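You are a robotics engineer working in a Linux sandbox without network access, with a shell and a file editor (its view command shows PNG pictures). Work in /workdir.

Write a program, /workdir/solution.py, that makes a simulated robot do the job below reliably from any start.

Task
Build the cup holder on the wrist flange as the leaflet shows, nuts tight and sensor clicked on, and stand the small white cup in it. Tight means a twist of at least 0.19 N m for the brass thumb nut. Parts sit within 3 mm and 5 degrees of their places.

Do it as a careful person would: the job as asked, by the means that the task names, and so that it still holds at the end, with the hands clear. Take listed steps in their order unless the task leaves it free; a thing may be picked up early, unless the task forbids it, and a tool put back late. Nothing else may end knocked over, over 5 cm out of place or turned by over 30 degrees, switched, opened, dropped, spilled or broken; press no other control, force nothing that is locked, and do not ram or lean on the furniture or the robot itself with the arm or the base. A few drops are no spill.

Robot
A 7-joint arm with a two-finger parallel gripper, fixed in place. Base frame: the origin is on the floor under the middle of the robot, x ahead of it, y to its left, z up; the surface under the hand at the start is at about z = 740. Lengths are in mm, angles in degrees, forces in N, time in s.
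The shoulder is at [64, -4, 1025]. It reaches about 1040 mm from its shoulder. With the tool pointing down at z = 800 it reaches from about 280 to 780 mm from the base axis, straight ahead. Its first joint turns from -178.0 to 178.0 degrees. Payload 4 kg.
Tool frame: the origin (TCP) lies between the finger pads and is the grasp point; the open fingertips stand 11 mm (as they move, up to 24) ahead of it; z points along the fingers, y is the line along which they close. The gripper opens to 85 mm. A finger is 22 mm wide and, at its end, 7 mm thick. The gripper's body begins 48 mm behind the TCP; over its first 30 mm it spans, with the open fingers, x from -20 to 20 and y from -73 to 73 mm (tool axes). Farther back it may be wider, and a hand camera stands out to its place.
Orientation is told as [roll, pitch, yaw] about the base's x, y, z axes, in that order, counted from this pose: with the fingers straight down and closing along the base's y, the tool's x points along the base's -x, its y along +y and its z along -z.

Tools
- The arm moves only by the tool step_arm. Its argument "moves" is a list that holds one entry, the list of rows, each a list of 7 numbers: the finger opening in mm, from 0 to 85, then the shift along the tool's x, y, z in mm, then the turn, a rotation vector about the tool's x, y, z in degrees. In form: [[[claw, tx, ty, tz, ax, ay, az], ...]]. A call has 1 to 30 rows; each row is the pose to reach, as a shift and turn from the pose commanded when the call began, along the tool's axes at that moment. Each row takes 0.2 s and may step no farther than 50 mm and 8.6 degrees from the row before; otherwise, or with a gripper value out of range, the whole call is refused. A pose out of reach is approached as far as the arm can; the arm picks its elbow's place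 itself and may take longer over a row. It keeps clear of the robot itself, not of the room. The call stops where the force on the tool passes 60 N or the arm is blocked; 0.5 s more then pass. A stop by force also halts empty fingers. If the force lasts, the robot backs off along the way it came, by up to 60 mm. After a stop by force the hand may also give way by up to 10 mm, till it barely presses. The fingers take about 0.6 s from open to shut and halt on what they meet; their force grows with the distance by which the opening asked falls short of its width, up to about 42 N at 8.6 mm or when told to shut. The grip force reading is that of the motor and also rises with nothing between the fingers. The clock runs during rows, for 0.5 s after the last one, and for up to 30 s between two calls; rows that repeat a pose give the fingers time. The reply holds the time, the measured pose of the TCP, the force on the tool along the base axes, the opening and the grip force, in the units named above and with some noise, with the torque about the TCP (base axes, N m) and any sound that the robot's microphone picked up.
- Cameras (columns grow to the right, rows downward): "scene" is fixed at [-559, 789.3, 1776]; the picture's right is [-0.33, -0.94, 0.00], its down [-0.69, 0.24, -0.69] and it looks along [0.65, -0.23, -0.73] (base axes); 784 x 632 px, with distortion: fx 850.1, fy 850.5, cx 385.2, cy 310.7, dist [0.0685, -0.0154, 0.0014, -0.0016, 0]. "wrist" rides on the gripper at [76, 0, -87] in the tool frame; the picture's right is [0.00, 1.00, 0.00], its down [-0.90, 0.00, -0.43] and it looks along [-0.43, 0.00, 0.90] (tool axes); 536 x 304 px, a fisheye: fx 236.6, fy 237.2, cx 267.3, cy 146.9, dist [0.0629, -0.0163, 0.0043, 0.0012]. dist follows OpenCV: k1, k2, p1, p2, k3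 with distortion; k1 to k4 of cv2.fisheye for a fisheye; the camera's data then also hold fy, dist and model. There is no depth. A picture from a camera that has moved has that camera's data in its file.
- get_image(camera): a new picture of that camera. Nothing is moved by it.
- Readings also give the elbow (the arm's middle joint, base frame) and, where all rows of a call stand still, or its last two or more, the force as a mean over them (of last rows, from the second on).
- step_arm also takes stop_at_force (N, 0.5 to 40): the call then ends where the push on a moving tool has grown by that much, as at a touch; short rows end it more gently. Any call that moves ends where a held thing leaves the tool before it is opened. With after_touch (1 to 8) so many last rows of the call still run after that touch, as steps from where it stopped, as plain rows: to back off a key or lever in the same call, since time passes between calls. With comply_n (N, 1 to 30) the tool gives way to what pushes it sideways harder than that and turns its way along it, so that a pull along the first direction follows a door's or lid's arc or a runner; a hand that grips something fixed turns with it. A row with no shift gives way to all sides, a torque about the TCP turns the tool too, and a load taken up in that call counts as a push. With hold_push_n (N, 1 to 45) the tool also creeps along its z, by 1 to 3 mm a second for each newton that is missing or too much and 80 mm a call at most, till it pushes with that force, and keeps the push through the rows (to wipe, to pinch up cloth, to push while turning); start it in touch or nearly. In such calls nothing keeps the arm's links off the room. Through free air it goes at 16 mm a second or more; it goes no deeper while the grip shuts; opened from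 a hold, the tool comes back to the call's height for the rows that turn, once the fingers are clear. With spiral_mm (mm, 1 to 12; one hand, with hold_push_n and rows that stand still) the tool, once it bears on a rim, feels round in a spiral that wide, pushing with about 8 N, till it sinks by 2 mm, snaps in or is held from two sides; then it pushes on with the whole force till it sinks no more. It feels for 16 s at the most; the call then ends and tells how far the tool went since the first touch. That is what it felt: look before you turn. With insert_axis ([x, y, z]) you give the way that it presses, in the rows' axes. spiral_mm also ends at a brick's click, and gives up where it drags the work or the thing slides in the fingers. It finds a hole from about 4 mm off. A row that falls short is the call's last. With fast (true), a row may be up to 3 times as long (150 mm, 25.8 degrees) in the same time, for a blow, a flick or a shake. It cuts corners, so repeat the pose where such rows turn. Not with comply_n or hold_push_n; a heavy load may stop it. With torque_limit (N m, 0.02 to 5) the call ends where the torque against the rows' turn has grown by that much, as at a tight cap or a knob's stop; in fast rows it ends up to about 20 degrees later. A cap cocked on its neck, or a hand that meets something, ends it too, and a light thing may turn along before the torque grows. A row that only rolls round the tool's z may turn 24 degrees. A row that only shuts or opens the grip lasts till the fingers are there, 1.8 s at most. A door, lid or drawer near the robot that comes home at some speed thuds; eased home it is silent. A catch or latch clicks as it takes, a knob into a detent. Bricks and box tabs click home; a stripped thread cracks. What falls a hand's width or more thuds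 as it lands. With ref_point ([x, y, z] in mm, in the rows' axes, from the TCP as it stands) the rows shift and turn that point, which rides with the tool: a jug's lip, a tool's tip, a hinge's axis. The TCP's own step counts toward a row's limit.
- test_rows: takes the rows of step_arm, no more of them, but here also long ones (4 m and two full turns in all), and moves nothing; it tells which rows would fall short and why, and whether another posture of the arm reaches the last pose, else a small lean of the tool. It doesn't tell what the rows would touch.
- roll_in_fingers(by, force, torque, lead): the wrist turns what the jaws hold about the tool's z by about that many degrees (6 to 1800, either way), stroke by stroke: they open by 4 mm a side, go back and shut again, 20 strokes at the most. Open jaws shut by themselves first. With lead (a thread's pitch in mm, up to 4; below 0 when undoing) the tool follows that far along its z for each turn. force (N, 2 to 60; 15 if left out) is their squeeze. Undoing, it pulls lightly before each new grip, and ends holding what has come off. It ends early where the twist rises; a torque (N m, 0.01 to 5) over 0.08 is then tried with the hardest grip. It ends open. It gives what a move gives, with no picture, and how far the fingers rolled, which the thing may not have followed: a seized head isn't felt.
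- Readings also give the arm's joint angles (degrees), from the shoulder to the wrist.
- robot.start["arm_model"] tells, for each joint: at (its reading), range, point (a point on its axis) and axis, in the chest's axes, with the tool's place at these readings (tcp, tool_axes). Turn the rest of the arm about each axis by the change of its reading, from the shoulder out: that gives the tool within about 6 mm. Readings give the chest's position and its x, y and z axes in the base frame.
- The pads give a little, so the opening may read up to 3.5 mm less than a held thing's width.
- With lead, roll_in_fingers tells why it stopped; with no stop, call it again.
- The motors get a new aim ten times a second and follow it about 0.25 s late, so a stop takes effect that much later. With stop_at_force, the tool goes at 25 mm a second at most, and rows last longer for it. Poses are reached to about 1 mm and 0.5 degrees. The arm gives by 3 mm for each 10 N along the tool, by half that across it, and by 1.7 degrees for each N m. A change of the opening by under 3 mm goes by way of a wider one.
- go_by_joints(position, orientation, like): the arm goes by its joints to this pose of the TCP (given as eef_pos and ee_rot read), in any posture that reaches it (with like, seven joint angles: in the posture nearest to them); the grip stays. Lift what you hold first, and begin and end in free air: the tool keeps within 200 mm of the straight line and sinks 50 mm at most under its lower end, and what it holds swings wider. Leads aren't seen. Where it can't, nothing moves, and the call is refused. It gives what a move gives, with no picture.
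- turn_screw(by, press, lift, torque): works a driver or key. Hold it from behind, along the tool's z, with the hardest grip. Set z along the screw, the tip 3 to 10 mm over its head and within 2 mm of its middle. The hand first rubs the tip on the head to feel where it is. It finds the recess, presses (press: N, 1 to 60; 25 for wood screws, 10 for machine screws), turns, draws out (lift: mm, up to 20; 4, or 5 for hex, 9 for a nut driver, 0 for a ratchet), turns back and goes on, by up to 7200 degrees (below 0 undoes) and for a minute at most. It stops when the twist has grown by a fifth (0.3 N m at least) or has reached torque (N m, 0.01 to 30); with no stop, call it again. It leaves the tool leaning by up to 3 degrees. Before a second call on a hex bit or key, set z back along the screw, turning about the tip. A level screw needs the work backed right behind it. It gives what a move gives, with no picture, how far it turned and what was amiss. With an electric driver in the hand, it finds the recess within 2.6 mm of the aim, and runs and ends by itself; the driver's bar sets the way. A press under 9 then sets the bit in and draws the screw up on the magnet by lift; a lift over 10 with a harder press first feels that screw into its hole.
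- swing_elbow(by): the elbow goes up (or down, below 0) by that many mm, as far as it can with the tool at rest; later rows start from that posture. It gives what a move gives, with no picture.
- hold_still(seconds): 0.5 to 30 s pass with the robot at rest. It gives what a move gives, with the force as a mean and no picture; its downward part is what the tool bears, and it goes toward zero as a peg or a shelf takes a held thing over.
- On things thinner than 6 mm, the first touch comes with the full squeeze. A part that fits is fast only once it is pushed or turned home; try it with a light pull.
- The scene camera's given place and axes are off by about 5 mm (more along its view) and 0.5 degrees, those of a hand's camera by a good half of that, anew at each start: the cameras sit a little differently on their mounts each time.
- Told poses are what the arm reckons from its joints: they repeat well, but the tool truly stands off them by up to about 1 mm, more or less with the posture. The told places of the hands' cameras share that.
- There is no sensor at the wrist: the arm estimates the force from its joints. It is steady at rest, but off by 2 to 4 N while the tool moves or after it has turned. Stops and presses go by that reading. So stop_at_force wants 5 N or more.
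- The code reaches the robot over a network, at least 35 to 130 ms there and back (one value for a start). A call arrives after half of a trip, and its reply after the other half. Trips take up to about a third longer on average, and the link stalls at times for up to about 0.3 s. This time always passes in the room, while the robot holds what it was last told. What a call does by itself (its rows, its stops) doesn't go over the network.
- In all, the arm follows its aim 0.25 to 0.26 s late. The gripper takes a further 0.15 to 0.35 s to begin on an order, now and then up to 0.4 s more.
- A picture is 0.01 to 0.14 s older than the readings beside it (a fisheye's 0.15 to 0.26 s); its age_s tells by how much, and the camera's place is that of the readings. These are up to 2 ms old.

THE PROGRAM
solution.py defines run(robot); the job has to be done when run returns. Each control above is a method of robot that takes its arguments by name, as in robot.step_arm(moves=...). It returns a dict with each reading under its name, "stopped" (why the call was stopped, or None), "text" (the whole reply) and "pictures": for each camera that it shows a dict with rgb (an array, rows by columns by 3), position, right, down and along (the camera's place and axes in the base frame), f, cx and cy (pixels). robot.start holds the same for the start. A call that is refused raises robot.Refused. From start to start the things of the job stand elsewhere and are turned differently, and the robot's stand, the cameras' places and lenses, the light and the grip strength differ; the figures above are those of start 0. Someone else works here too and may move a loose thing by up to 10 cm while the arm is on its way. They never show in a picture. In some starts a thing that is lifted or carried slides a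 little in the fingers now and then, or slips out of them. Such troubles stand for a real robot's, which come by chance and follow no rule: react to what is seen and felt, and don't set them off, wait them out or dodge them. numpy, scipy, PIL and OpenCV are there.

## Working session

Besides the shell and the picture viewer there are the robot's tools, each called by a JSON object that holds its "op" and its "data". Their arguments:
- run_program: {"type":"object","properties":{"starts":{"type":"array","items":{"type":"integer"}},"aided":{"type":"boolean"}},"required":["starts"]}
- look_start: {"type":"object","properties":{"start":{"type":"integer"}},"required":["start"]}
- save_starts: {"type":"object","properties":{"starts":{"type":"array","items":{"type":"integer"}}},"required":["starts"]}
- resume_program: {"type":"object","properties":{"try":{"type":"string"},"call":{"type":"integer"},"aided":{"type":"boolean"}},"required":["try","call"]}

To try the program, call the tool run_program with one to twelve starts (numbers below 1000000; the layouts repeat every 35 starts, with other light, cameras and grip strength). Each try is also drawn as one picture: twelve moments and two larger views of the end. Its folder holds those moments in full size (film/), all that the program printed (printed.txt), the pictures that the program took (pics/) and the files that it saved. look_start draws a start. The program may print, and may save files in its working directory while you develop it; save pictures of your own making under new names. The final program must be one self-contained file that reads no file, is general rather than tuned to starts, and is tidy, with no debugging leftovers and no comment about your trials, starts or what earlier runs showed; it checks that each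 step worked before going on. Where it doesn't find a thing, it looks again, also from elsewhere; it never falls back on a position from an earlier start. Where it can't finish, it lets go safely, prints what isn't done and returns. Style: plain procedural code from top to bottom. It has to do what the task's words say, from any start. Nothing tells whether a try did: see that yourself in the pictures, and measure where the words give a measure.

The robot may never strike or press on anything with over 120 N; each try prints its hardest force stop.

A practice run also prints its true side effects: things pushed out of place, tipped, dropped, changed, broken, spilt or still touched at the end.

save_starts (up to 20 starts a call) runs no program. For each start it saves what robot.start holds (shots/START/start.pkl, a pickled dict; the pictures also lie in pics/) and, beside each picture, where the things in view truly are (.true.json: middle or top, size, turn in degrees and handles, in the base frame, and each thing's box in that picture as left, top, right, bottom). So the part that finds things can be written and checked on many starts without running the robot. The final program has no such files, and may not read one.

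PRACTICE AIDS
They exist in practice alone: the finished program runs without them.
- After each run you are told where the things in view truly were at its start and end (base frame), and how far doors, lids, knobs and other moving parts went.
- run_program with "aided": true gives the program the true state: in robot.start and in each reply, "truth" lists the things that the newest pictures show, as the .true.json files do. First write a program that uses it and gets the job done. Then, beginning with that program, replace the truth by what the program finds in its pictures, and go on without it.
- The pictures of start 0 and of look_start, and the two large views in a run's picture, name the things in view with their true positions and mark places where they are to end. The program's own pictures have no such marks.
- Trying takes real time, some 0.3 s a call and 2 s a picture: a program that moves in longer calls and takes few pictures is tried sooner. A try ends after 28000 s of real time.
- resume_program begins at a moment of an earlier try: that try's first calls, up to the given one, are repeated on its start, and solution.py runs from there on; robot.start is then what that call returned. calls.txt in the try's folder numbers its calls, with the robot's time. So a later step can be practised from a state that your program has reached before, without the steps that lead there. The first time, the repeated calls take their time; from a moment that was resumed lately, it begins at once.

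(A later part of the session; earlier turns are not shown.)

```bash
cd /workdir && cat build.sh ed.py && cat src/c_motion.py
```

```text
#!/bin/bash
cd /workdir/src
if [ "$1" = final ]; then cat a_model.py b_vision.py c_motion.py d_work.py | grep -v '#DEV$' > ../solution.py; else cat a_model.py b_vision.py c_motion.py d_work.py z_dev.py > ../solution.py; fi
cd ..; python -m py_compile solution.py; wc -l solution.py
def sub(path, old, new, count=1):
    s=open(path).read()
    assert old in s, (path, old)
    open(path,'w').write(s.replace(old,new,count))
def span(path, start, end, new):
    s=open(path).read()
    i=s.index(start); j=s.index(end,i) if end else len(s)
    open(path,'w').write(s[:i]+new+s[j:])
A,B,C,D,Z=['src/%s.py'%n for n in ('a_model','b_vision','c_motion','d_work','z_dev')]
# ---------------------------------------------------------------- motion

class Trouble(Exception):
    """A step did not work as it should."""


class Impasse(Trouble):
    """A trouble that a new attempt seldom mends."""


def hand():
    return np.r_[state['reading']['eef_pos'], state['reading']['ee_rot']]


def near(a, b, distance, angle):
    return np.linalg.norm(a[:3] - b[:3]) < distance and abs(wrap(a[3:] - b[3:])).max() < angle


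def note(reply, aim=None):
    """Keeps the reply, and follows the pose that the arm was last told, which rows count from."""
    state['reading'] = reply
    if aim is None or not near(aim, hand(), 2, 2):
        state['aim'], state['free moves'] = hand(), 0
    else:
        state['free moves'] += 1
        state['aim'] = compose(aim, compose(inverse(aim), hand()) * max(1 / state['free moves'], 0.15))
    dev_reply(reply)  #DEV
    return reply


def rows_for(poses):
    rows, last = [], np.zeros(3)
    for pose in poses:
        step = compose(inverse(state['aim']), pose)
        turn = Rotation.from_matrix(axes(step)).as_rotvec(degrees=True)
        last = turn if np.linalg.norm(turn - last) < 180 else turn * (1 - 360 / np.linalg.norm(turn))
        rows.append(np.r_[state['opening'], DOWN @ step[:3], DOWN @ last].tolist())
    return [rows]


def follow(poses, **options):
    """Runs through the poses. Gives True where a touch ended the move early."""
    for first in range(0, len(poses), 20):
        chunk = poses[first:first + 20]
        reply = state['robot'].step_arm(moves=rows_for(chunk), **options)
        note(reply, None if reply['stopped'] else chunk[-1])
        check_hold()
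        if reply['stopped'] and options:
            return True
        if reply['stopped'] or 'out of reach' in reply['text'] and not near(hand(), chunk[-1], 3, 2):
            raise Trouble('the arm did not get through (%s)' % (reply['stopped'] or 'out of reach'))
    return False


def between(start, end, pace):
    turn = Rotation.from_matrix(axes(start).T @ axes(end)).as_rotvec()
    count = int(max(np.linalg.norm(end[:3] - start[:3]) / pace, np.degrees(np.linalg.norm(turn)) / 8)) + 1
    return [pose_of(start[:3] + share * (end - start)[:3], axes(start) @ Rotation.from_rotvec(share * turn).as_matrix())
            for share in np.arange(1, count + 1) / count]


def move(*poses, pace=30):
    starts = (state['aim'],) + poses
    follow([row for start, end in zip(starts, poses) for row in between(start, end, pace)])


def feel(pose, pace=2.5, force=6):
    """Goes slowly to the pose. Gives True where the hand touched something first."""
    return follow(between(state['aim'], pose, pace), stop_at_force=force)


def press(force):
    """Bears straight down with that force, feeling round for the way in."""
    note(state['robot'].step_arm(moves=rows_for([state['aim']] * 8), hold_push_n=force, spiral_mm=3))
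    check_hold()


def grip(opening):
    """Sets the fingers and gives the width that they come to."""
    state['opening'] = opening
    return note(state['robot'].step_arm(moves=rows_for([state['aim']] * 2)), state['aim'])['width']


def check_hold():
    if state['held'] and (state['reading']['width'] < state['held']['width'] - 2.5
                          or 'left' in str(state['reading']['stopped'])):
        name, state['held'] = state['held']['name'], None
        places[name] = upright(*hand()[:2], TABLE)
        doubtful.add(name)
        raise Trouble('the %s slipped out of the fingers' % name)


def look():
    note(state['robot'].hold_still(seconds=0.5), state['aim'])
    reply = state['robot'].get_image(camera='wrist')
    dev_picture(reply)  #DEV
    return make_view(reply['pictures']['wrist'], hand(), state['reading']['width'])


def backed(pose, distance):
    """The hand's pose, drawn back along its fingers."""
    return compose(pose, upright(0, 0, distance))


def safe_height():
    """The TCP's height at which the fingers and what they hold pass over everything."""
    top = max(TABLE + 150, places['cup'][2] + 105 if 'cup' in places else 0)
    held = state['held']
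    return top + max(27, np.linalg.norm(held['pose'][[1, 2]]) + 5 if held else 0)


def over(pose):
    return raised(pose, max(safe_height() - pose[2], 0))


def from_shoulder(pose):
    offset = pose[:2] - state['shoulder'][:2]
    return np.hypot(*offset), bearing(offset)


def posture(pose):
    """With the elbow up: the wrist's radius, its distance from the shoulder, and the last two joints' angles."""
    wrist = backed(pose, 309.5)
    (radius, azimuth), height = from_shoulder(wrist), wrist[2] - state['shoulder'][2]
    stretch = np.hypot(radius, height)
    bend = np.degrees(np.arccos(np.clip((stretch ** 2 + 314 ** 2 - 421 ** 2) / (2 * 314 * stretch), -1, 1)))
    level, upward = heading(bearing([radius, height]) - bend)
    forearm = np.r_[level * heading(azimuth), upward] @ axes(pose)
    return radius, stretch, np.degrees(np.arccos(-forearm[2])), wrap(180 - bearing(forearm))


def flat_roll(pose):
    """The last joint's angle with the hand hanging straight down at the pose's place and yaw."""
    return wrap(180 + pose[5] - from_shoulder(pose)[1])


def arm_strain(pose):
    """How awkward the pose and the one over it are for the arm; infinite where they are beyond it."""
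    radii, stretches, bends, rolls = np.transpose([posture(pose), posture(over(pose))])
    rolls = np.r_[rolls, flat_roll(pose)]
    stretch, roll = stretches.max(), abs(rolls).max()
    if stretch > 728 or radii.min() < 230 or bends.max() > 114 or roll > 168 or np.ptp(rolls) > 90:
        return np.inf
    excesses = np.array([roll - 140, stretch - 700, bends.max() - 104, 2 * (32 - bends.min())])
    return roll / 10 + excesses.clip(0).sum()


def route(target):
    """Poses that swing the hand round the shoulder to the target, near enough to pass the leaflet,
    and turn it the way that the last joint has room for."""
    start = state['aim']
    (radius, azimuth), (end_radius, end_azimuth) = from_shoulder(start), from_shoulder(target)
    swing, joint = wrap(end_azimuth - azimuth), state['reading']['joint angles'][6]
    turn = swing + flat_roll(target) - joint - wrap(flat_roll(start) - joint)
    first = np.r_[radius, azimuth, start[2:]]
    last = np.r_[end_radius, azimuth + swing, target[2:5], start[5] + turn]
    stops = [first, last]
    if abs(swing) > 8 or abs(turn) > 60 and max(abs(start[4]), abs(target[4])) > 5:
        stops[1:1] = [np.r_[min(stop[0], 620), stop[1:3], 0, 0, stop[5]] for stop in stops]
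    poses = []
    for a, b in zip(stops, stops[1:]):
        change = abs(b - a)
        length = np.linalg.norm([change[0], np.radians(change[1]) * max(a[0], b[0]), change[2]])
        for stop in np.linspace(a, b, int(max(length / 40, np.linalg.norm(change[3:]) / 8) + 0.99) + 1)[1:]:
            poses.append(np.r_[state['shoulder'][:2] + stop[0] * heading(stop[1]), stop[2:]])
    return poses + [target]


def in_reach(poses):
    few = poses[:-1][::max(3, len(poses) // 25 + 1)] + poses[-1:]
    reply = state['robot'].test_rows(moves=rows_for(few))
    dev_log('test', reply['text'][:200]) if 'fall short' in reply['text'] else None  #DEV
    return 'fall short' not in reply['text']


def go_elbow_up(target):
    joints = [from_shoulder(target)[1], 30, 0, 70, 0, 80, flat_roll(target)]
    try:
        reply = state['robot'].go_by_joints(position=target[:3].tolist(), orientation=wrap(target[3:]).tolist(),
                                            like=[float(angle) for angle in joints])
    except state['robot'].Refused as refusal:
        raise Trouble('the arm finds no way (%s)' % refusal)
    state['free moves'] = 9
    if note(reply, target)['stopped']:
        raise Trouble('the arm did not get through (%s)' % reply['stopped'])
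    check_hold()


def rise():
    if state['aim'][2] < safe_height() - 3:
        move(over(state['aim']))


def travel(target):
    rise()
    if abs(state['reading']['joint angles'][2]) > 40:
        note(state['robot'].swing_elbow(by=300), state['aim'])
        check_hold()
    if not in_reach(route(target)):
        high = [upright(*(state['shoulder'][:2] + np.clip(radius, 330, 560) * heading(azimuth)), TABLE + 260, pose[5])
                for pose in (state['aim'], target) for radius, azimuth in [from_shoulder(pose)]]
        if in_reach(route(high[0])):
            follow(route(high[0]))
        go_elbow_up(high[1])
        if not in_reach(route(target)):
            go_elbow_up(target)
    follow(route(target))
```

```bash
cd /workdir && cat src/d_work.py
```

```text
# ---------------------------------------------------------------- finding the things

LOOSE = ['arm', 'spacer', 'liner', 'cup', 'block', 'first nut', 'second nut', 'sensor', 'pin']
SURE = {'arm': 0.75, 'spacer': 0.68, 'liner': 0.5, 'cup': 0.8, 'block': 0.5, 'nut': 0.55, 'sensor': 0.45, 'pin': 0.45}


def screens(floor):
    """The things that can hide a part on that level."""
    return ['leaflet'] + (['stand'] + mounted if floor < TABLE + 30 else [])


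def sweep(radius=540):
    """Pictures of the whole work area from above, along an arc that keeps the arm clear of its own stand."""
    views = []
    for offset in (-5, 10, 25, 40, -20, -35, -50):
        azimuth = min(bearing(state['centre']), SWING - 43) + offset
        pose = np.r_[radius * heading(azimuth), TABLE + 320, 0, 12, azimuth - 90]
        try:
            if views or 'stand' in places:
                travel(pose)
            else:
                go_elbow_up(pose)
            views.append(look())
        except Trouble as trouble:
            print('Left out a view:', trouble)
    if not views:
        raise Trouble('the hand finds no place to look from')
    return views


def views_round(point, height, turns, offset=0):
    """Pictures from over the point, or from as near as the hand gets, with the hand at those turns."""
    (radius, azimuth), points, views = from_shoulder(point), obstacles(None), []
    rise()
    state['opening'] = 85
    for yaw in azimuth + np.array(turns):
        for reach in np.arange(max(radius, 310), 280, -15):
            pose = upright(*(state['shoulder'][:2] + reach * heading(azimuth) - offset * heading(yaw)), height, yaw)
            if arm_strain(pose) < 45 and clearance(pose, 85, points) > 12:
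                travel(pose)
                views.append(look())
                break
    if not views:
        raise Trouble('the hand finds no place to look from')
    return views


def find_stand():
    """Finds the stand and the leaflet, and measures the stand and the camera's mount from all sides.
    Gives the pictures."""
    far, facing = [], bearing(state['centre']) - 90 + np.arange(-72, 73, 4)
    slack, mount_slack = (7, 7, 0, 0, 0, 7), (4, 4, 4, 0.55, 0.55, 0.55)
    for radius in (540, 440, 600):
        far += sweep(radius)
        state['table colour'], state['mount'] = table_colour(far, state['centre']), np.zeros(6)
        stand, score = search(LOOKS['stand'], far, state['centre'], 320, yaws=facing)
        dev_log('stand', stand, score)  #DEV
        if score < 0.55:
            continue
        places['stand'] = stand
        places['leaflet'], _ = search(LOOKS['leaflet'], far, put(stand, [0, 180, 0]), 200,
                                      yaws=stand[5] + np.arange(-40, 41, 2))
        stand, state['mount'], _ = fit(EDGES['stand'], far, stand, slack, (), (5, 4, 3, 2), mount_slack)
        views = far + views_round(stand, TABLE + 200, (-60, -140, -220, -300))
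        places['stand'], state['mount'], share = fit(EDGES['stand'], views, stand, slack, (),
                                                     (6, 5, 4, 3, 2, 1.5, 1.5), mount_slack)
        dev_log('near fit', places['stand'], state['mount'], share)  #DEV
        if share > 0.4:
            return views
    raise Trouble('the tool stand is not in sight')


def survey():
    """Finds all the things. A part that does not show plainly is left to be sought from nearer by."""
    views = find_stand()
    for name in LOOSE:
        places[name], score = search(LOOKS[kind_of(name)], views, places['stand'], 520, screens(TABLE),
                                     obstacles(name), YAWS.get(name, [0]))
        dev_log('found', name, places[name], score)  #DEV
        if name in SEATS and score < SURE[kind_of(name)]:
            doubtful.add(name)
    spread = put(inverse(places['stand']), obstacles(None))[:, :2]
    state['table'] = spread.min(axis=0), spread.max(axis=0)


def measure(name, views, pose):
    """Fits a thing at its known roll. Gives its pose and the share of its edges that agree."""
    kind, roll = kind_of(name), roll_of(name, pose)
    floor = floor_of(kind, pose)
    if not roll:
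        slack = (5, 5, 4 * (floor > TABLE + 30 and len(views) > 2), 0, 0, 5 * (kind in YAWS))
        return fit(EDGES[kind], views, pose, slack, screens(floor))[::2]
    slack = (5, 5, 0, 0, 0, 0) if roll == 180 else (5, 0, 5, 0, 12, 0)
    pose, _, share = fit(FALLEN_EDGES[kind], views, pose, slack, screens(floor), (6, 4, 3, 2, 1.5, 1.5))
    return resting(kind, (*pose[:2], floor), roll, pose[5]), share


def in_sight(kind, views, pose):
    """How much of a thing at that pose the pictures show, from 0 for next to nothing to 1 for enough."""
    points, hiding = put(pose, SOLIDS[kind]), screens(floor_of(kind, pose))
    return ramp(np.mean([sample(open_sight(view, hiding), project(view, points)) for view in views]), 0.1, 0.6)


def lamp_amiss(view, pose):
    """How plainly the sensor's green lamp is not at the end that the pose takes for its top (0 to 1)."""
    ray = view['position'] - middle('sensor', pose)
    facing = axes(pose)[:, 2] @ ray / np.linalg.norm(ray)
    pixels = project(view, put(pose, ring(1.5, 22 * (facing > 0), n=6)))
    green = sample(cues(view)['green'], pixels).max()
    dev_log('   lamp', round(facing, 2), round(green, 2))  #DEV
    return ramp(facing * (1 - 2 * green), 0.2, 0.6) * sample(open_sight(view), pixels).min()


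def best_rest(name, views, guesses):
    """Fits each guess as it is and turned end for end. Gives the pose that agrees best, and its share."""
    kind, rated, twins = kind_of(name), [], []
    for guess, other, turn in itertools.product(guesses, ROLLS.get(kind, []), (0, 180)):
        roll = roll_of(name, guess)
        if (roll % 180 and other % 180 and (other != roll or turn)) or (roll + other == turn == 180):
            twins.append(turned(kind, guess, other, guess[5] + turn))
    for guess in guesses + twins:
        pose, share = measure(name, views, guess)
        share *= in_sight(kind, views, pose)
        merit = share + 0.06 * (axes(pose)[:, 2] @ axes(places[name])[:, 2] > 0.8)
        if kind == 'sensor':
            merit -= 0.4 * np.mean([lamp_amiss(view, pose) for view in views])
        dev_log('   rest', name, pose, 'share %.2f merit %.2f' % (share, merit))  #DEV
        rated.append((merit, pose, share))
    return max(rated, key=lambda entry: entry[0])[1:]


def likely_poses(name, views, point, half, tried=()):
    """Where round the point the thing shows best, standing or lying, on the table, on the stand's foot
    or on its top. Each find is a score, which is over 1 where it is likely, and a pose."""
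    kind, stand, finds = kind_of(name), places['stand'], []
    taken, areas = np.vstack([obstacles(name), *tried]), [(upright(*point[:2], TABLE), half)]
    if apart(point, stand) < half + 70:
        top = 80 + 12 * len({'spacer', 'arm'} & set(mounted))
        areas += [(raised(stand, height), 70) for height in (8, top)]
    for centre, span in areas:
        pose, score = search(LOOKS[kind], views, centre, span, screens(centre[2]), taken, YAWS.get(kind, [0]))
        finds.append((score / SURE[kind], pose))
        if kind in ROLLS:
            pose, score = search(lying_look(kind), views, centre, span, screens(centre[2]), taken, range(0, 360, 10))
            finds.append((score / 0.65, resting(kind, pose, ROLLS[kind][1], pose[5])))
    dev_log('   likely', name, [(round(float(s), 2), p.round()) for s, p in finds])  #DEV
    return sorted(finds, key=lambda find: -find[0])


def spot(name, view, half, least_share=0.45):
    """Follows a thing whose way of resting is known, and notes where it is. Where its looks do not show
    plainly, its edges have to, in full sight at its last place."""
    kind, guess = kind_of(name), places[name]
    if not roll_of(name) and guess[2] < TABLE + 1:
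        found, score = search(LOOKS[kind], [view], guess, half, screens(TABLE), obstacles(name), YAWS.get(kind, [0]))
        if score > SURE[kind]:
            guess = found
        else:
            least_share = 0.75 if in_sight(kind, [view], guess) == 1 else 1
    pose, share = measure(name, [view], guess)
    dev_log('spot', name, pose, least_share, round(share, 2), 'moved %.1f' % apart(pose, places[name]))  #DEV
    if share > least_share:
        places[name] = pose
    return share > least_share


def askew(name, views, guesses):
    """Fits a part that leans on something, from guesses that are leant all ways. Gives its pose and share."""
    kind, fits = kind_of(name), []
    pivot, slack = upright(0, 0, GRIPS[kind][4][0]), (6, 6, 6, 12, 12, 6 * (kind in YAWS))
    for guess, way, (lean, lift) in itertools.product(guesses, range(0, 360, 60), ((10, 0), (10, 8), (30, 8))):
        start = compose(compose(raised(guess, lift), pivot), compose(np.r_[0, 0, 0, lean * heading(way), 0], -pivot))
        pose, _, share = fit(FALLEN_EDGES.get(kind, EDGES[kind]), views, start, slack, screens(guess[2]),
                             (8, 6, 4, 3, 2, 1.5))
        fits.append((pose, share * in_sight(kind, views, pose)))
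    pose, share = max(fits, key=lambda fitted: fitted[1])
    if kind in ROLLS:
        lean, way = np.degrees(np.arccos(axes(pose)[2, 2])), bearing(axes(pose)[:, 2])
        pose[3:] = (0, lean, way) if lean < 55 else (lean, 0, way + 90)
    dev_log('askew', name, pose, round(share, 2))  #DEV
    return pose, share - 0.15


def examine(name, point):
    """Looks closely from three sides whether the thing is at the point, and notes how it rests."""
    kind, views = kind_of(name), views_round(point, safe_height(), (-90, -180, -270), 30)
    finds = [pose for score, pose in likely_poses(name, views, point, 50)[:3] if score > 0.7]
    seats = [raised(seat_of(name), height) for height in (0, 5) if apart(point, seat_of(name)) < 50]
    swung = [turned(kind, pose, pose[3], pose[5] + turn) for pose in finds if pose[3] for turn in (45, 90, 135)]
    pose, share = best_rest(name, views, finds + swung + seats) if finds or seats else (None, 0)
    if finds and share < 0.6:
        pose, share = max((pose, share), askew(name, views, [pose, finds[0]] + seats[1:]), key=lambda fitted: fitted[1])
    dev_log('examined', name, pose, round(share, 2))  #DEV
    if share > 0.45:
        places[name] = pose
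        doubtful.discard(name)
    return share > 0.45


def seek(name):
    """Looks for a thing at its last known place, then round about, then over the whole table."""
    last, views, tried = places[name], [], []
    if examine(name, last):
        return
    for centre, half in ((last, 220), (places['stand'], 520)):
        views += views_round(centre, TABLE + 280, (-90, -180, -270)) + (sweep() if views else [])
        for some in [views] * 3 + [[view] for view in views]:
            score, guess = likely_poses(name, some, centre, half, tried)[0]
            if score > (0.75 if len(some) > 1 else 1) and len(tried) < 10:
                if examine(name, guess):
                    return
                tried.append(put(guess, np.vstack([SOLIDS[kind_of(name)], ring(12, 8)])))
    raise Impasse('the %s is not in sight' % name)


# ---------------------------------------------------------------- handling the parts

# The width between the pads, the opening to go down with, the opening that holds, the fingertips'
# height on the upright part, and the heights between which its flanks take the pads.
GRIPS = {'pin': (12, 30, 0, 24, (12, 38)), 'spacer': (56, 72, 0, 3, (0, 12)), 'arm': (24, 42, 0, 3, (0, 12)),
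         'nut': (24, 40, 0, 5, (5, 14)), 'sensor': (16, 32, 0, 11, (6, 21)), 'liner': (60, 74, 0, 16, (15, 24)),
         'cup': (57, 74, 52, 39, (50, 56))}
TILTS = (0, 5, 10, 20, 30, 40, 50, 60, -5, -10, -20, -30)

# Each part's seat in the stand's axes (x towards the ring, y along the studs), and the height at which
# its underside meets the first hole, stud or peg on the way there.
SEATS = {'pin': (upright(0, 0, 68, -90), 80), 'spacer': (upright(0, 0, 80, -90), 116.5),
         'arm': (upright(0, 0, 92), 116.5), 'first nut': (upright(0, 30, 104, -90), 116.5),
         'second nut': (upright(0, -30, 104, -90), 116.5), 'sensor': (upright(44.5, 0, 104), 112),
         'liner': (upright(92, 0, 86), 100), 'cup': (upright(92, 0, 89.5), 110)}


def seat_of(name):
    return compose(places['stand'], SEATS[name][0])


def obstacles(but, things=None):
    things = places if things is None else things
    return np.vstack([put(pose, SOLIDS[kind_of(name)]) for name, pose in things.items() if name != but])


def clearance(pose, opening, points):
    """The least distance from the hand, on its way straight down, to the points and the table."""
    body = backed(pose, 150)
    points = points[np.hypot(*(points - body[:3])[:, :2].T) < 130 + 230 * np.hypot(*axes(pose)[:2, 2])]
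    points = (points - np.arange(0, 160, 10)[:, None, None] * UP).reshape(-1, 3)
    local = (points[points[:, 2] > TABLE] - pose[:3]) @ axes(pose) @ DOWN
    local[:, 1] = abs(local[:, 1])
    local = local[(abs(local[:, 0] - 20) < 110) & (local[:, 1] < 100) & (local[:, 2] < 50)][:, None]
    boxes = np.vstack([finger_boxes(opening), HAND_BOXES])
    gaps = np.maximum(np.maximum(boxes[:, 0] - local, local - boxes[:, 1]), 0)
    corners = np.array([corner for box in HAND_BOXES for corner in itertools.product(*box.T)])
    return np.linalg.norm(gaps, axis=2).min(initial=put(pose, corners @ DOWN)[:, 2].min() - TABLE)


def off_floor(tips, floor):
    """The fingertips' pose, raised till their lower corners pass over the floor."""
    return raised(tips, max(floor + 2 + 11 * np.sin(np.radians(abs(tips[4]))) - tips[2], 0))


def upright_grasps(name):
    """The ways to take an upright part. Each has a cost, the fingertips' pose, the width and the opening,
    the spin that brings a round part's axes into line with the hand, and the roll to set the part down
    at, which is None where it can be mounted from that grasp."""
    kind = kind_of(name)
    (width, opening, _, height, _), floor = GRIPS[kind], floor_of(kind, places[name])
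    if kind == 'arm':
        holds = [(yaw / 18, (x, 0, yaw), width, opening, x == 44) for x in (44, 40, 49) for yaw in (0, 180)]
        holds += [(5, (0, y, yaw), 56, 72, False) for y in (-28, 28) for yaw in (90, 270)]
    elif kind == 'spacer':
        holds = [(abs(x) / 4, (x, 0, yaw), width, opening, x == 0) for x in (0, -20, 20) for yaw in (0, 180)]
        holds += [(20, (0, 0, yaw + skew), width, 85, False) for skew in (-22, 22) for yaw in (0, 180)]
    else:
        yaws = np.arange(0, 360, 15) + places['stand'][5] - places[name][5]
        holds = [(3 * abs(shift) + less, (*(shift * heading(yaw)), yaw), width, opening - less, shift == 0)
                 for yaw in yaws for less in (0, 7) for shift in ((0, -6, 6) if width < 30 else (0,))]
    for (cost, (x, y, yaw), width, opening, central), tilt in itertools.product(holds, TILTS):
        tips = np.r_[[x, y] - 4 * np.sin(np.radians(tilt)) * heading(yaw), height, 0, tilt, yaw]
< truncated lines 279-372 >
...'pose']))
    feel(pose, pace=4)
    if not near(hand(), pose, 2.5, 3):
        return False
    held = abs(grip(GRIPS[kind][2]) - grasp['width'] + 1) < 3.5
    if held and kind in YAWS and grasp['goal'] is None:
        again, share = measure(name, [look()], seen)
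        dev_log('gripped', again - seen, share)  #DEV
        held = share > 0.4 and near(again, seen, 4, 5)
    if not held:
        grip(grasp['opening'])
    return held


def way_out(points, width):
    """The least level step that takes the gripped part, given by its points, from under what overhangs it."""
    others = obstacles(None)
    above = cKDTree(others[others[:, 2] > points[:, 2].max(), :2])
    for distance, way in itertools.product(range(0, 50, 5), range(0, 360, 30)):
        step = upright(*(distance * heading(way)), 0)
        if (above.query(points[:, :2] + step[:2])[0].min() > 6
                and (not distance or clearance(hand() + step, width, others) > 2)):
            return step
    return np.zeros(6)


def pick_up(name):
    """Takes the part from the table. Gives True where it can be mounted from this grasp."""
    kind, barred = kind_of(name), []
    for _ in range(10):
        if name in doubtful:
            seek(name)
        grasp = plan_grasp(name, barred=barred)
        if not grasp:
            draw_out(name)
            continue
        dev_log('grasp', name, grasp)  #DEV
        rise()
        state['opening'] = grasp['opening']
        try:
            travel(over(grasp['pose']))
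            high = look()
            for other in SEATS:
                if other != name and other not in mounted and apart(places[other], places[name]) < 200:
                    spot(other, high, 110, least_share=0.65)
            if not spot(name, high, 120):
                doubtful.add(name)
                continue
            better = plan_grasp(name, barred=barred)
            if not better or not near(over(better['pose']), hand(), 20, 20):
                continue
            grasp = better
            if not in_reach([over(grasp['pose']), grasp['pose']]):
                raise Trouble('the grasp is out of reach')
            if close_in(name, grasp, high):
                break
            doubtful.add(name)
        except Trouble as trouble:
            print('Trying another grasp:', trouble)
            dev_log('BARRED', trouble)  #DEV
            barred.append(grasp['pose'])
    else:
        raise Impasse('the %s could not be taken' % name)
    roll, points, part = roll_of(name), solid(name), places.pop(name)
    if kind in ROLLS:
        spin = grasp['spin']
        part = turned(kind, part, roll, part[5] + spin) if roll else compose(part, upright(0, 0, 0, spin))
    inside = compose(inverse(hand()), part)
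    if grasp['goal'] is None:
        inside[[1, 5]] = 0, 180 * round(inside[5] / 180)
    state['held'] = dict(grasp, name=name, pose=inside, width=state['reading']['width'])
    dev_log('held', state['held'])  #DEV
    lifted, step = raised(state['aim'], 6), way_out(points, grasp['width'])
    dev_log('way out', step) if step.any() else None  #DEV
    move(lifted, lifted + step, over(lifted + step), pace=20)
    return grasp['goal'] is None


def let_go():
    """Opens the fingers and draws them off the part."""
    held, state['held'] = state['held'], None
    places[held['name']] = compose(hand(), held['pose'])
    grip(held['opening'])
    rise()


def room_round(name, pose):
    """The gap, seen from above, between the part at that pose and all else, the arm's seat included."""
    points = np.vstack([obstacles(name), put(seat_of('arm'), SOLIDS['arm'])])
    return cKDTree(points[:, :2]).query(put(pose, SOLIDS[kind_of(name)])[:, :2])[0].min()


def on_table(name, pose):
    """Whether the part at that pose is about within the span of table that the things were found on."""
    local = put(inverse(places['stand']), put(pose, SOLIDS[kind_of(name)]))[:, :2]
    return np.all((local > state['table'][0] - 10) & (local < state['table'][1] + 10))


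def free_spots(held):
    """Poses for the held part on the table, roomy and near ones first."""
    name, stand, (low, high) = held['name'], places['stand'], state['table']
    rest, rated = resting(kind_of(name), TABLE * UP, held['goal'] or 0, 0), []
    holder = compose(rest, inverse(held['pose']))
    for point in put(stand, slab(low[0], high[0], low[1], 120, 0, 25)):
        radius, azimuth = from_shoulder(point)
        if not (300 < radius < 660 and azimuth < SWING and apart(point, stand) > 130):
            continue
        for turn in (0, -45, 45, -90, 90):
            pose = rest + upright(*point[:2], 0, azimuth + 180 + turn - holder[5])
            strain = arm_strain(compose(pose, inverse(held['pose'])))
            room = room_round(name, pose) if strain < np.inf and on_table(name, pose) else 0
            if room > 15:
                rated.append((apart(pose, hand()) - 12 * min(room, 60) + 8 * max(radius - 600, 0) + 3 * strain, pose))
    return [pose for _, pose in sorted(rated, key=lambda entry: entry[0])]


def gets_on(name, pose):
    """Whether the part, once it rests at that pose, can be taken so as to be mounted or turned up."""
    places[name] = pose
    grasp, roll = plan_grasp(name), roll_of(name)
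    del places[name]
    return grasp and grasp['goal'] != roll and grasp['cost'] < 50


def put_down():
    """Sets the held part down on a free patch of the table, where the next grasp is easy."""
    held, name, points = state['held'], state['held']['name'], obstacles(None)
    pairs = [(part, compose(part, inverse(held['pose']))) for part in free_spots(held)]
    pairs = list(itertools.islice((pair for pair in pairs if clearance(pair[1], held['opening'], points) > 8), 60))
    for part, pose in itertools.chain((pair for pair in pairs if gets_on(name, pair[0])), pairs):
        dev_log('put down', part, pose)  #DEV
        if not any(near(pose, bad, 40, 20) for bad in held.setdefault('barred', [])):
            break
    else:
        raise Trouble('there is no free patch for the %s' % name)
    held['barred'].append(pose)
    travel(over(pose))
    move(raised(pose, 20))
    feel(raised(pose, -4), pace=2)
    move(raised(state['aim'], 0.7))
    let_go()
    places[name] = resting(kind_of(name), (*places[name][:2], TABLE), part[3], part[5])
    if abs(pose[4]) > 25 or part[3]:
        doubtful.add(name)


def clear_the_way():
    """Moves those parts away from the stand that would be hard to take once their turn has come."""
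    waiting = [name for name in SEATS if name not in mounted]
    for name in waiting[:0:-1] * 2:
        if min(apart(places[name], places['stand']), apart(places[name], seat_of('cup'))) < 150:
            later = dict(places, **{other: seat_of(other) for other in waiting[:waiting.index(name)]})
            then, now = plan_grasp(name, later), plan_grasp(name)
            if now and (not then or then['cost'] > now['cost'] + 25):
                pick_up(name)
                put_down()


# ---------------------------------------------------------------- assembling

def gauge():
    """Looks how far the held part has slid in the fingers. Gives the picture and the part's pose."""
    held, view = state['held'], look()
    kind, expected = kind_of(held['name']), compose(hand(), held['pose'])
    slack = (0.3 if kind in ('pin', 'nut', 'sensor') else 2, 0.3, 4, 0, 4 * (kind == 'liner'), 0)
    part, _, share = max((fit(EDGES[kind], [view], raised(expected, -drop), slack) for drop in (-4, 0, 4, 8)),
                         key=lambda result: result[2] - abs(result[0][2] - expected[2]) / 40)
    dev_log('in hand', compose(inverse(expected), part), round(share, 2))  #DEV
    slid = expected[2] - part[2]
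    if share < 0.3 or apart(part, expected) > 3 or not -6 < slid < GRIPS[kind][4][1] - GRIPS[kind][3] - 3:
        raise Trouble('the %s has shifted in the fingers' % held['name'])
    return view, part


def hook_in(view, liner):
    """Dips the held liner's edge into the ring, rocks it against the ring's wall and sets it upright."""
    places['liner'] = liner
    hidden = ['liner', 'first nut', 'second nut', 'sensor']
    arm, _, share = fit(EDGES['arm'], [view], seat_of('arm'), (1, 1, 1, 0, 0, 1), hidden)
    del places['liner']
    mouth = compose(arm if share > 0.4 else seat_of('arm'), upright(92, 0, 8))
    mouth[:2] += state.get('bias', 0)  #DEV
    dev_log('liner miss', mouth - liner, round(share, 2))  #DEV
    steps = np.array([(2.5, 0, 7, 0, -8, 0), (2.5, 0, 1, 0, -8, 0), (-0.5, 2, 0, 0, -8, 0), (-1, -2, -1, 0, -8, 0),
                      (-2, 1, -2, 0, -8, 0), (-1.8, 0, -5, 0, -2, 0), (-0.3, 0, -7, 0, 0, 0)])
    move(*(compose(compose(mouth, step), compose(inverse(liner), view['hand'])) for step in steps), pace=1)


def insert(name):
    """Lowers the held part onto its seat; a nut as far as the start of the thread."""
    kind, held = kind_of(name), state['held']
    seat = raised(seat_of(name), 6 * (kind == 'nut'))
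    if kind == 'spacer':
        held['pose'][5] = 0
    hover = raised(compose(seat, inverse(held['pose'])), TABLE + SEATS[name][1] + 12 - seat[2])

    def is_home():
        """The sensor's click tells; else the part's height, by where the hand stopped or by a new look."""
        if kind == 'sensor':
            state['clicked'] = 'snap' in state['reading']['text']
            return state['clicked']
        height, play = hand()[2] - view['hand'][2] + part[2] - seat[2], {'cup': 12, 'liner': 7}.get(kind, 2.5)
        dev_log('short', round(height, 1))  #DEV
        return height < play or gauge()[1][2] < seat[2] + play

    travel(over(hover))
    for _ in range(2 if kind == 'liner' else 1):
        move(hover)
        view, part = gauge()
        if kind == 'liner':
            hook_in(view, part)
        feel(raised(state['aim'], view['hand'][2] - part[2] + seat[2] - 3 - state['aim'][2]))
        if is_home():
            return
    if kind not in ('liner', 'cup'):
        press(25 if kind == 'sensor' else 12)
        if is_home():
            return
    raise Trouble('the %s does not go onto its seat' % name)


def roll_on(by, margin):
    """Rolls the nut on in the fingers. Gives True where it stopped against the twist of a tight nut."""
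    reply = note(state['robot'].roll_in_fingers(by=by, lead=1, torque=margin * TIGHT))
    dev_log('rolled', reply['stopped'], dev_yaw())  #DEV
    why = reply['stopped'] or ''
    return 'torque asked' in why or any(float(twist) >= TIGHT for twist in re.findall(r'([\d.]+) N m', why))


def wring(pose):
    """Takes the nut squarely and gives it a turn with the hardest grip."""
    state['opening'] = 40
    travel(over(pose))
    move(raised(pose, 16))
    feel(pose)
    grip(0)
    follow(between(state['aim'], state['aim'] + upright(0, 0, 0, -90), 9))
    grip(34)


def tighten(name):
    """Runs the nut down till it stops against the twist, wrings it, and sees that it stops once more.
    The margin over the twist shrinks where the fingers slip before they reach it."""
    pose = backed(raised(seat_of(name), 5), fingertip(24))
    pose[5] = from_shoulder(pose)[1] + 240
    if np.linalg.norm(hand()[:3] - pose[:3]) > 14:
        wring(pose)
    stops = any(roll_on(1800, 1.3) for _ in range(4))
    for margin in (1.3, 1.3, 1.15, 1.1):
        wring(pose)
        stops += roll_on(720, margin)
        if stops == 2:
            break
    if not stops:
        doubtful.add(name)
        raise Impasse('the %s does not come tight' % name)


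def sits(name):
    """Whether the part was last seen on its seat; a nut may still be at the start of the thread."""
    miss = places[name] - seat_of(name)
    return (np.hypot(*miss[:2]) < 2.5 and -3 < miss[2] < (9 if kind_of(name) == 'nut' else 3)
            and axes(places[name])[2, 2] > 0.997 and (name != 'sensor' or state['clicked']))


def check_seat(name):
    """Looks whether the part is on its seat, if need be from three more sides."""
    kind, seat, view = kind_of(name), seat_of(name), look()
    part, share = measure(name, [view], seat)
    score = search(LOOKS[kind], [view], seat, 6, yaws=[seat[5]])[1]
    dev_log('on seat', name, part - seat, round(share, 2), round(score, 2))  #DEV
    if share > 0.45 and score > SURE[kind] / 2 and near(part, seat, 3, 5):
        return True
    doubtful.add(name)
    return examine(name, seat) and sits(name) and places[name][2] < seat[2] + 3


def install(name):
    """Mounts one part. After a trouble it goes on from wherever the part is then."""
    patience = 16
    while patience > 0:
        patience -= 1
        try:
            if state['held']:
                put_down()
            for other in sorted(doubtful):
                seek(other)
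            if not sits(name):
                if name in ('pin', 'arm'):
                    clear_the_way()
                if not pick_up(name):
                    continue
                insert(name)
                opening, state['held'], places[name] = state['held']['opening'], None, seat_of(name)
                if kind_of(name) != 'nut':
                    grip(opening)
            if kind_of(name) == 'nut':
                tighten(name)
            rise()
            if not check_seat(name):
                raise Trouble('the %s is not on its seat' % name)
            places[name] = seat_of(name)
            mounted.append(name)
            return
        except (Trouble, state['robot'].Refused) as trouble:
            print('Trying again:', trouble)
            dev_log('TROUBLE', trouble)  #DEV
            patience -= 5 * isinstance(trouble, Impasse)
    raise Trouble('the %s could not be mounted' % name)


def stand_down():
    """Leaves what the hand holds on a free patch, or else straight below, and draws the hand back."""
    for step in (put_down, lambda: feel(raised(state['aim'], -200)), let_go):
        try:
            if state['held']:
                step()
        except (Trouble, state['robot'].Refused) as trouble:
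            print('While letting go:', trouble)
    try:
        rise()
    except (Trouble, state['robot'].Refused) as trouble:
        print('While drawing back:', trouble)


def run(robot):
    places.clear()
    mounted.clear()
    doubtful.clear()
    scene, model = robot.start['pictures']['scene'], robot.start['arm_model']
    state.update(robot=robot, opening=85, held=None, clicked=False, mount=np.zeros(6),
                 shoulder=np.add(robot.start['chest position'], model['point'][1]),
                 centre=scene['position'] + scene['along'] * (TABLE - scene['position'][2]) / scene['along'][2])
    note(robot.start)
    try:
        survey()
        for name in SEATS:
            install(name)
        move(raised(state['aim'], 40))
        print('The cup holder is built and the cup stands in it.')
    except (Trouble, robot.Refused) as trouble:
        print('Stopped:', trouble)
        stand_down()
        print('Not done:', ', '.join(name for name in SEATS if name not in mounted))
```

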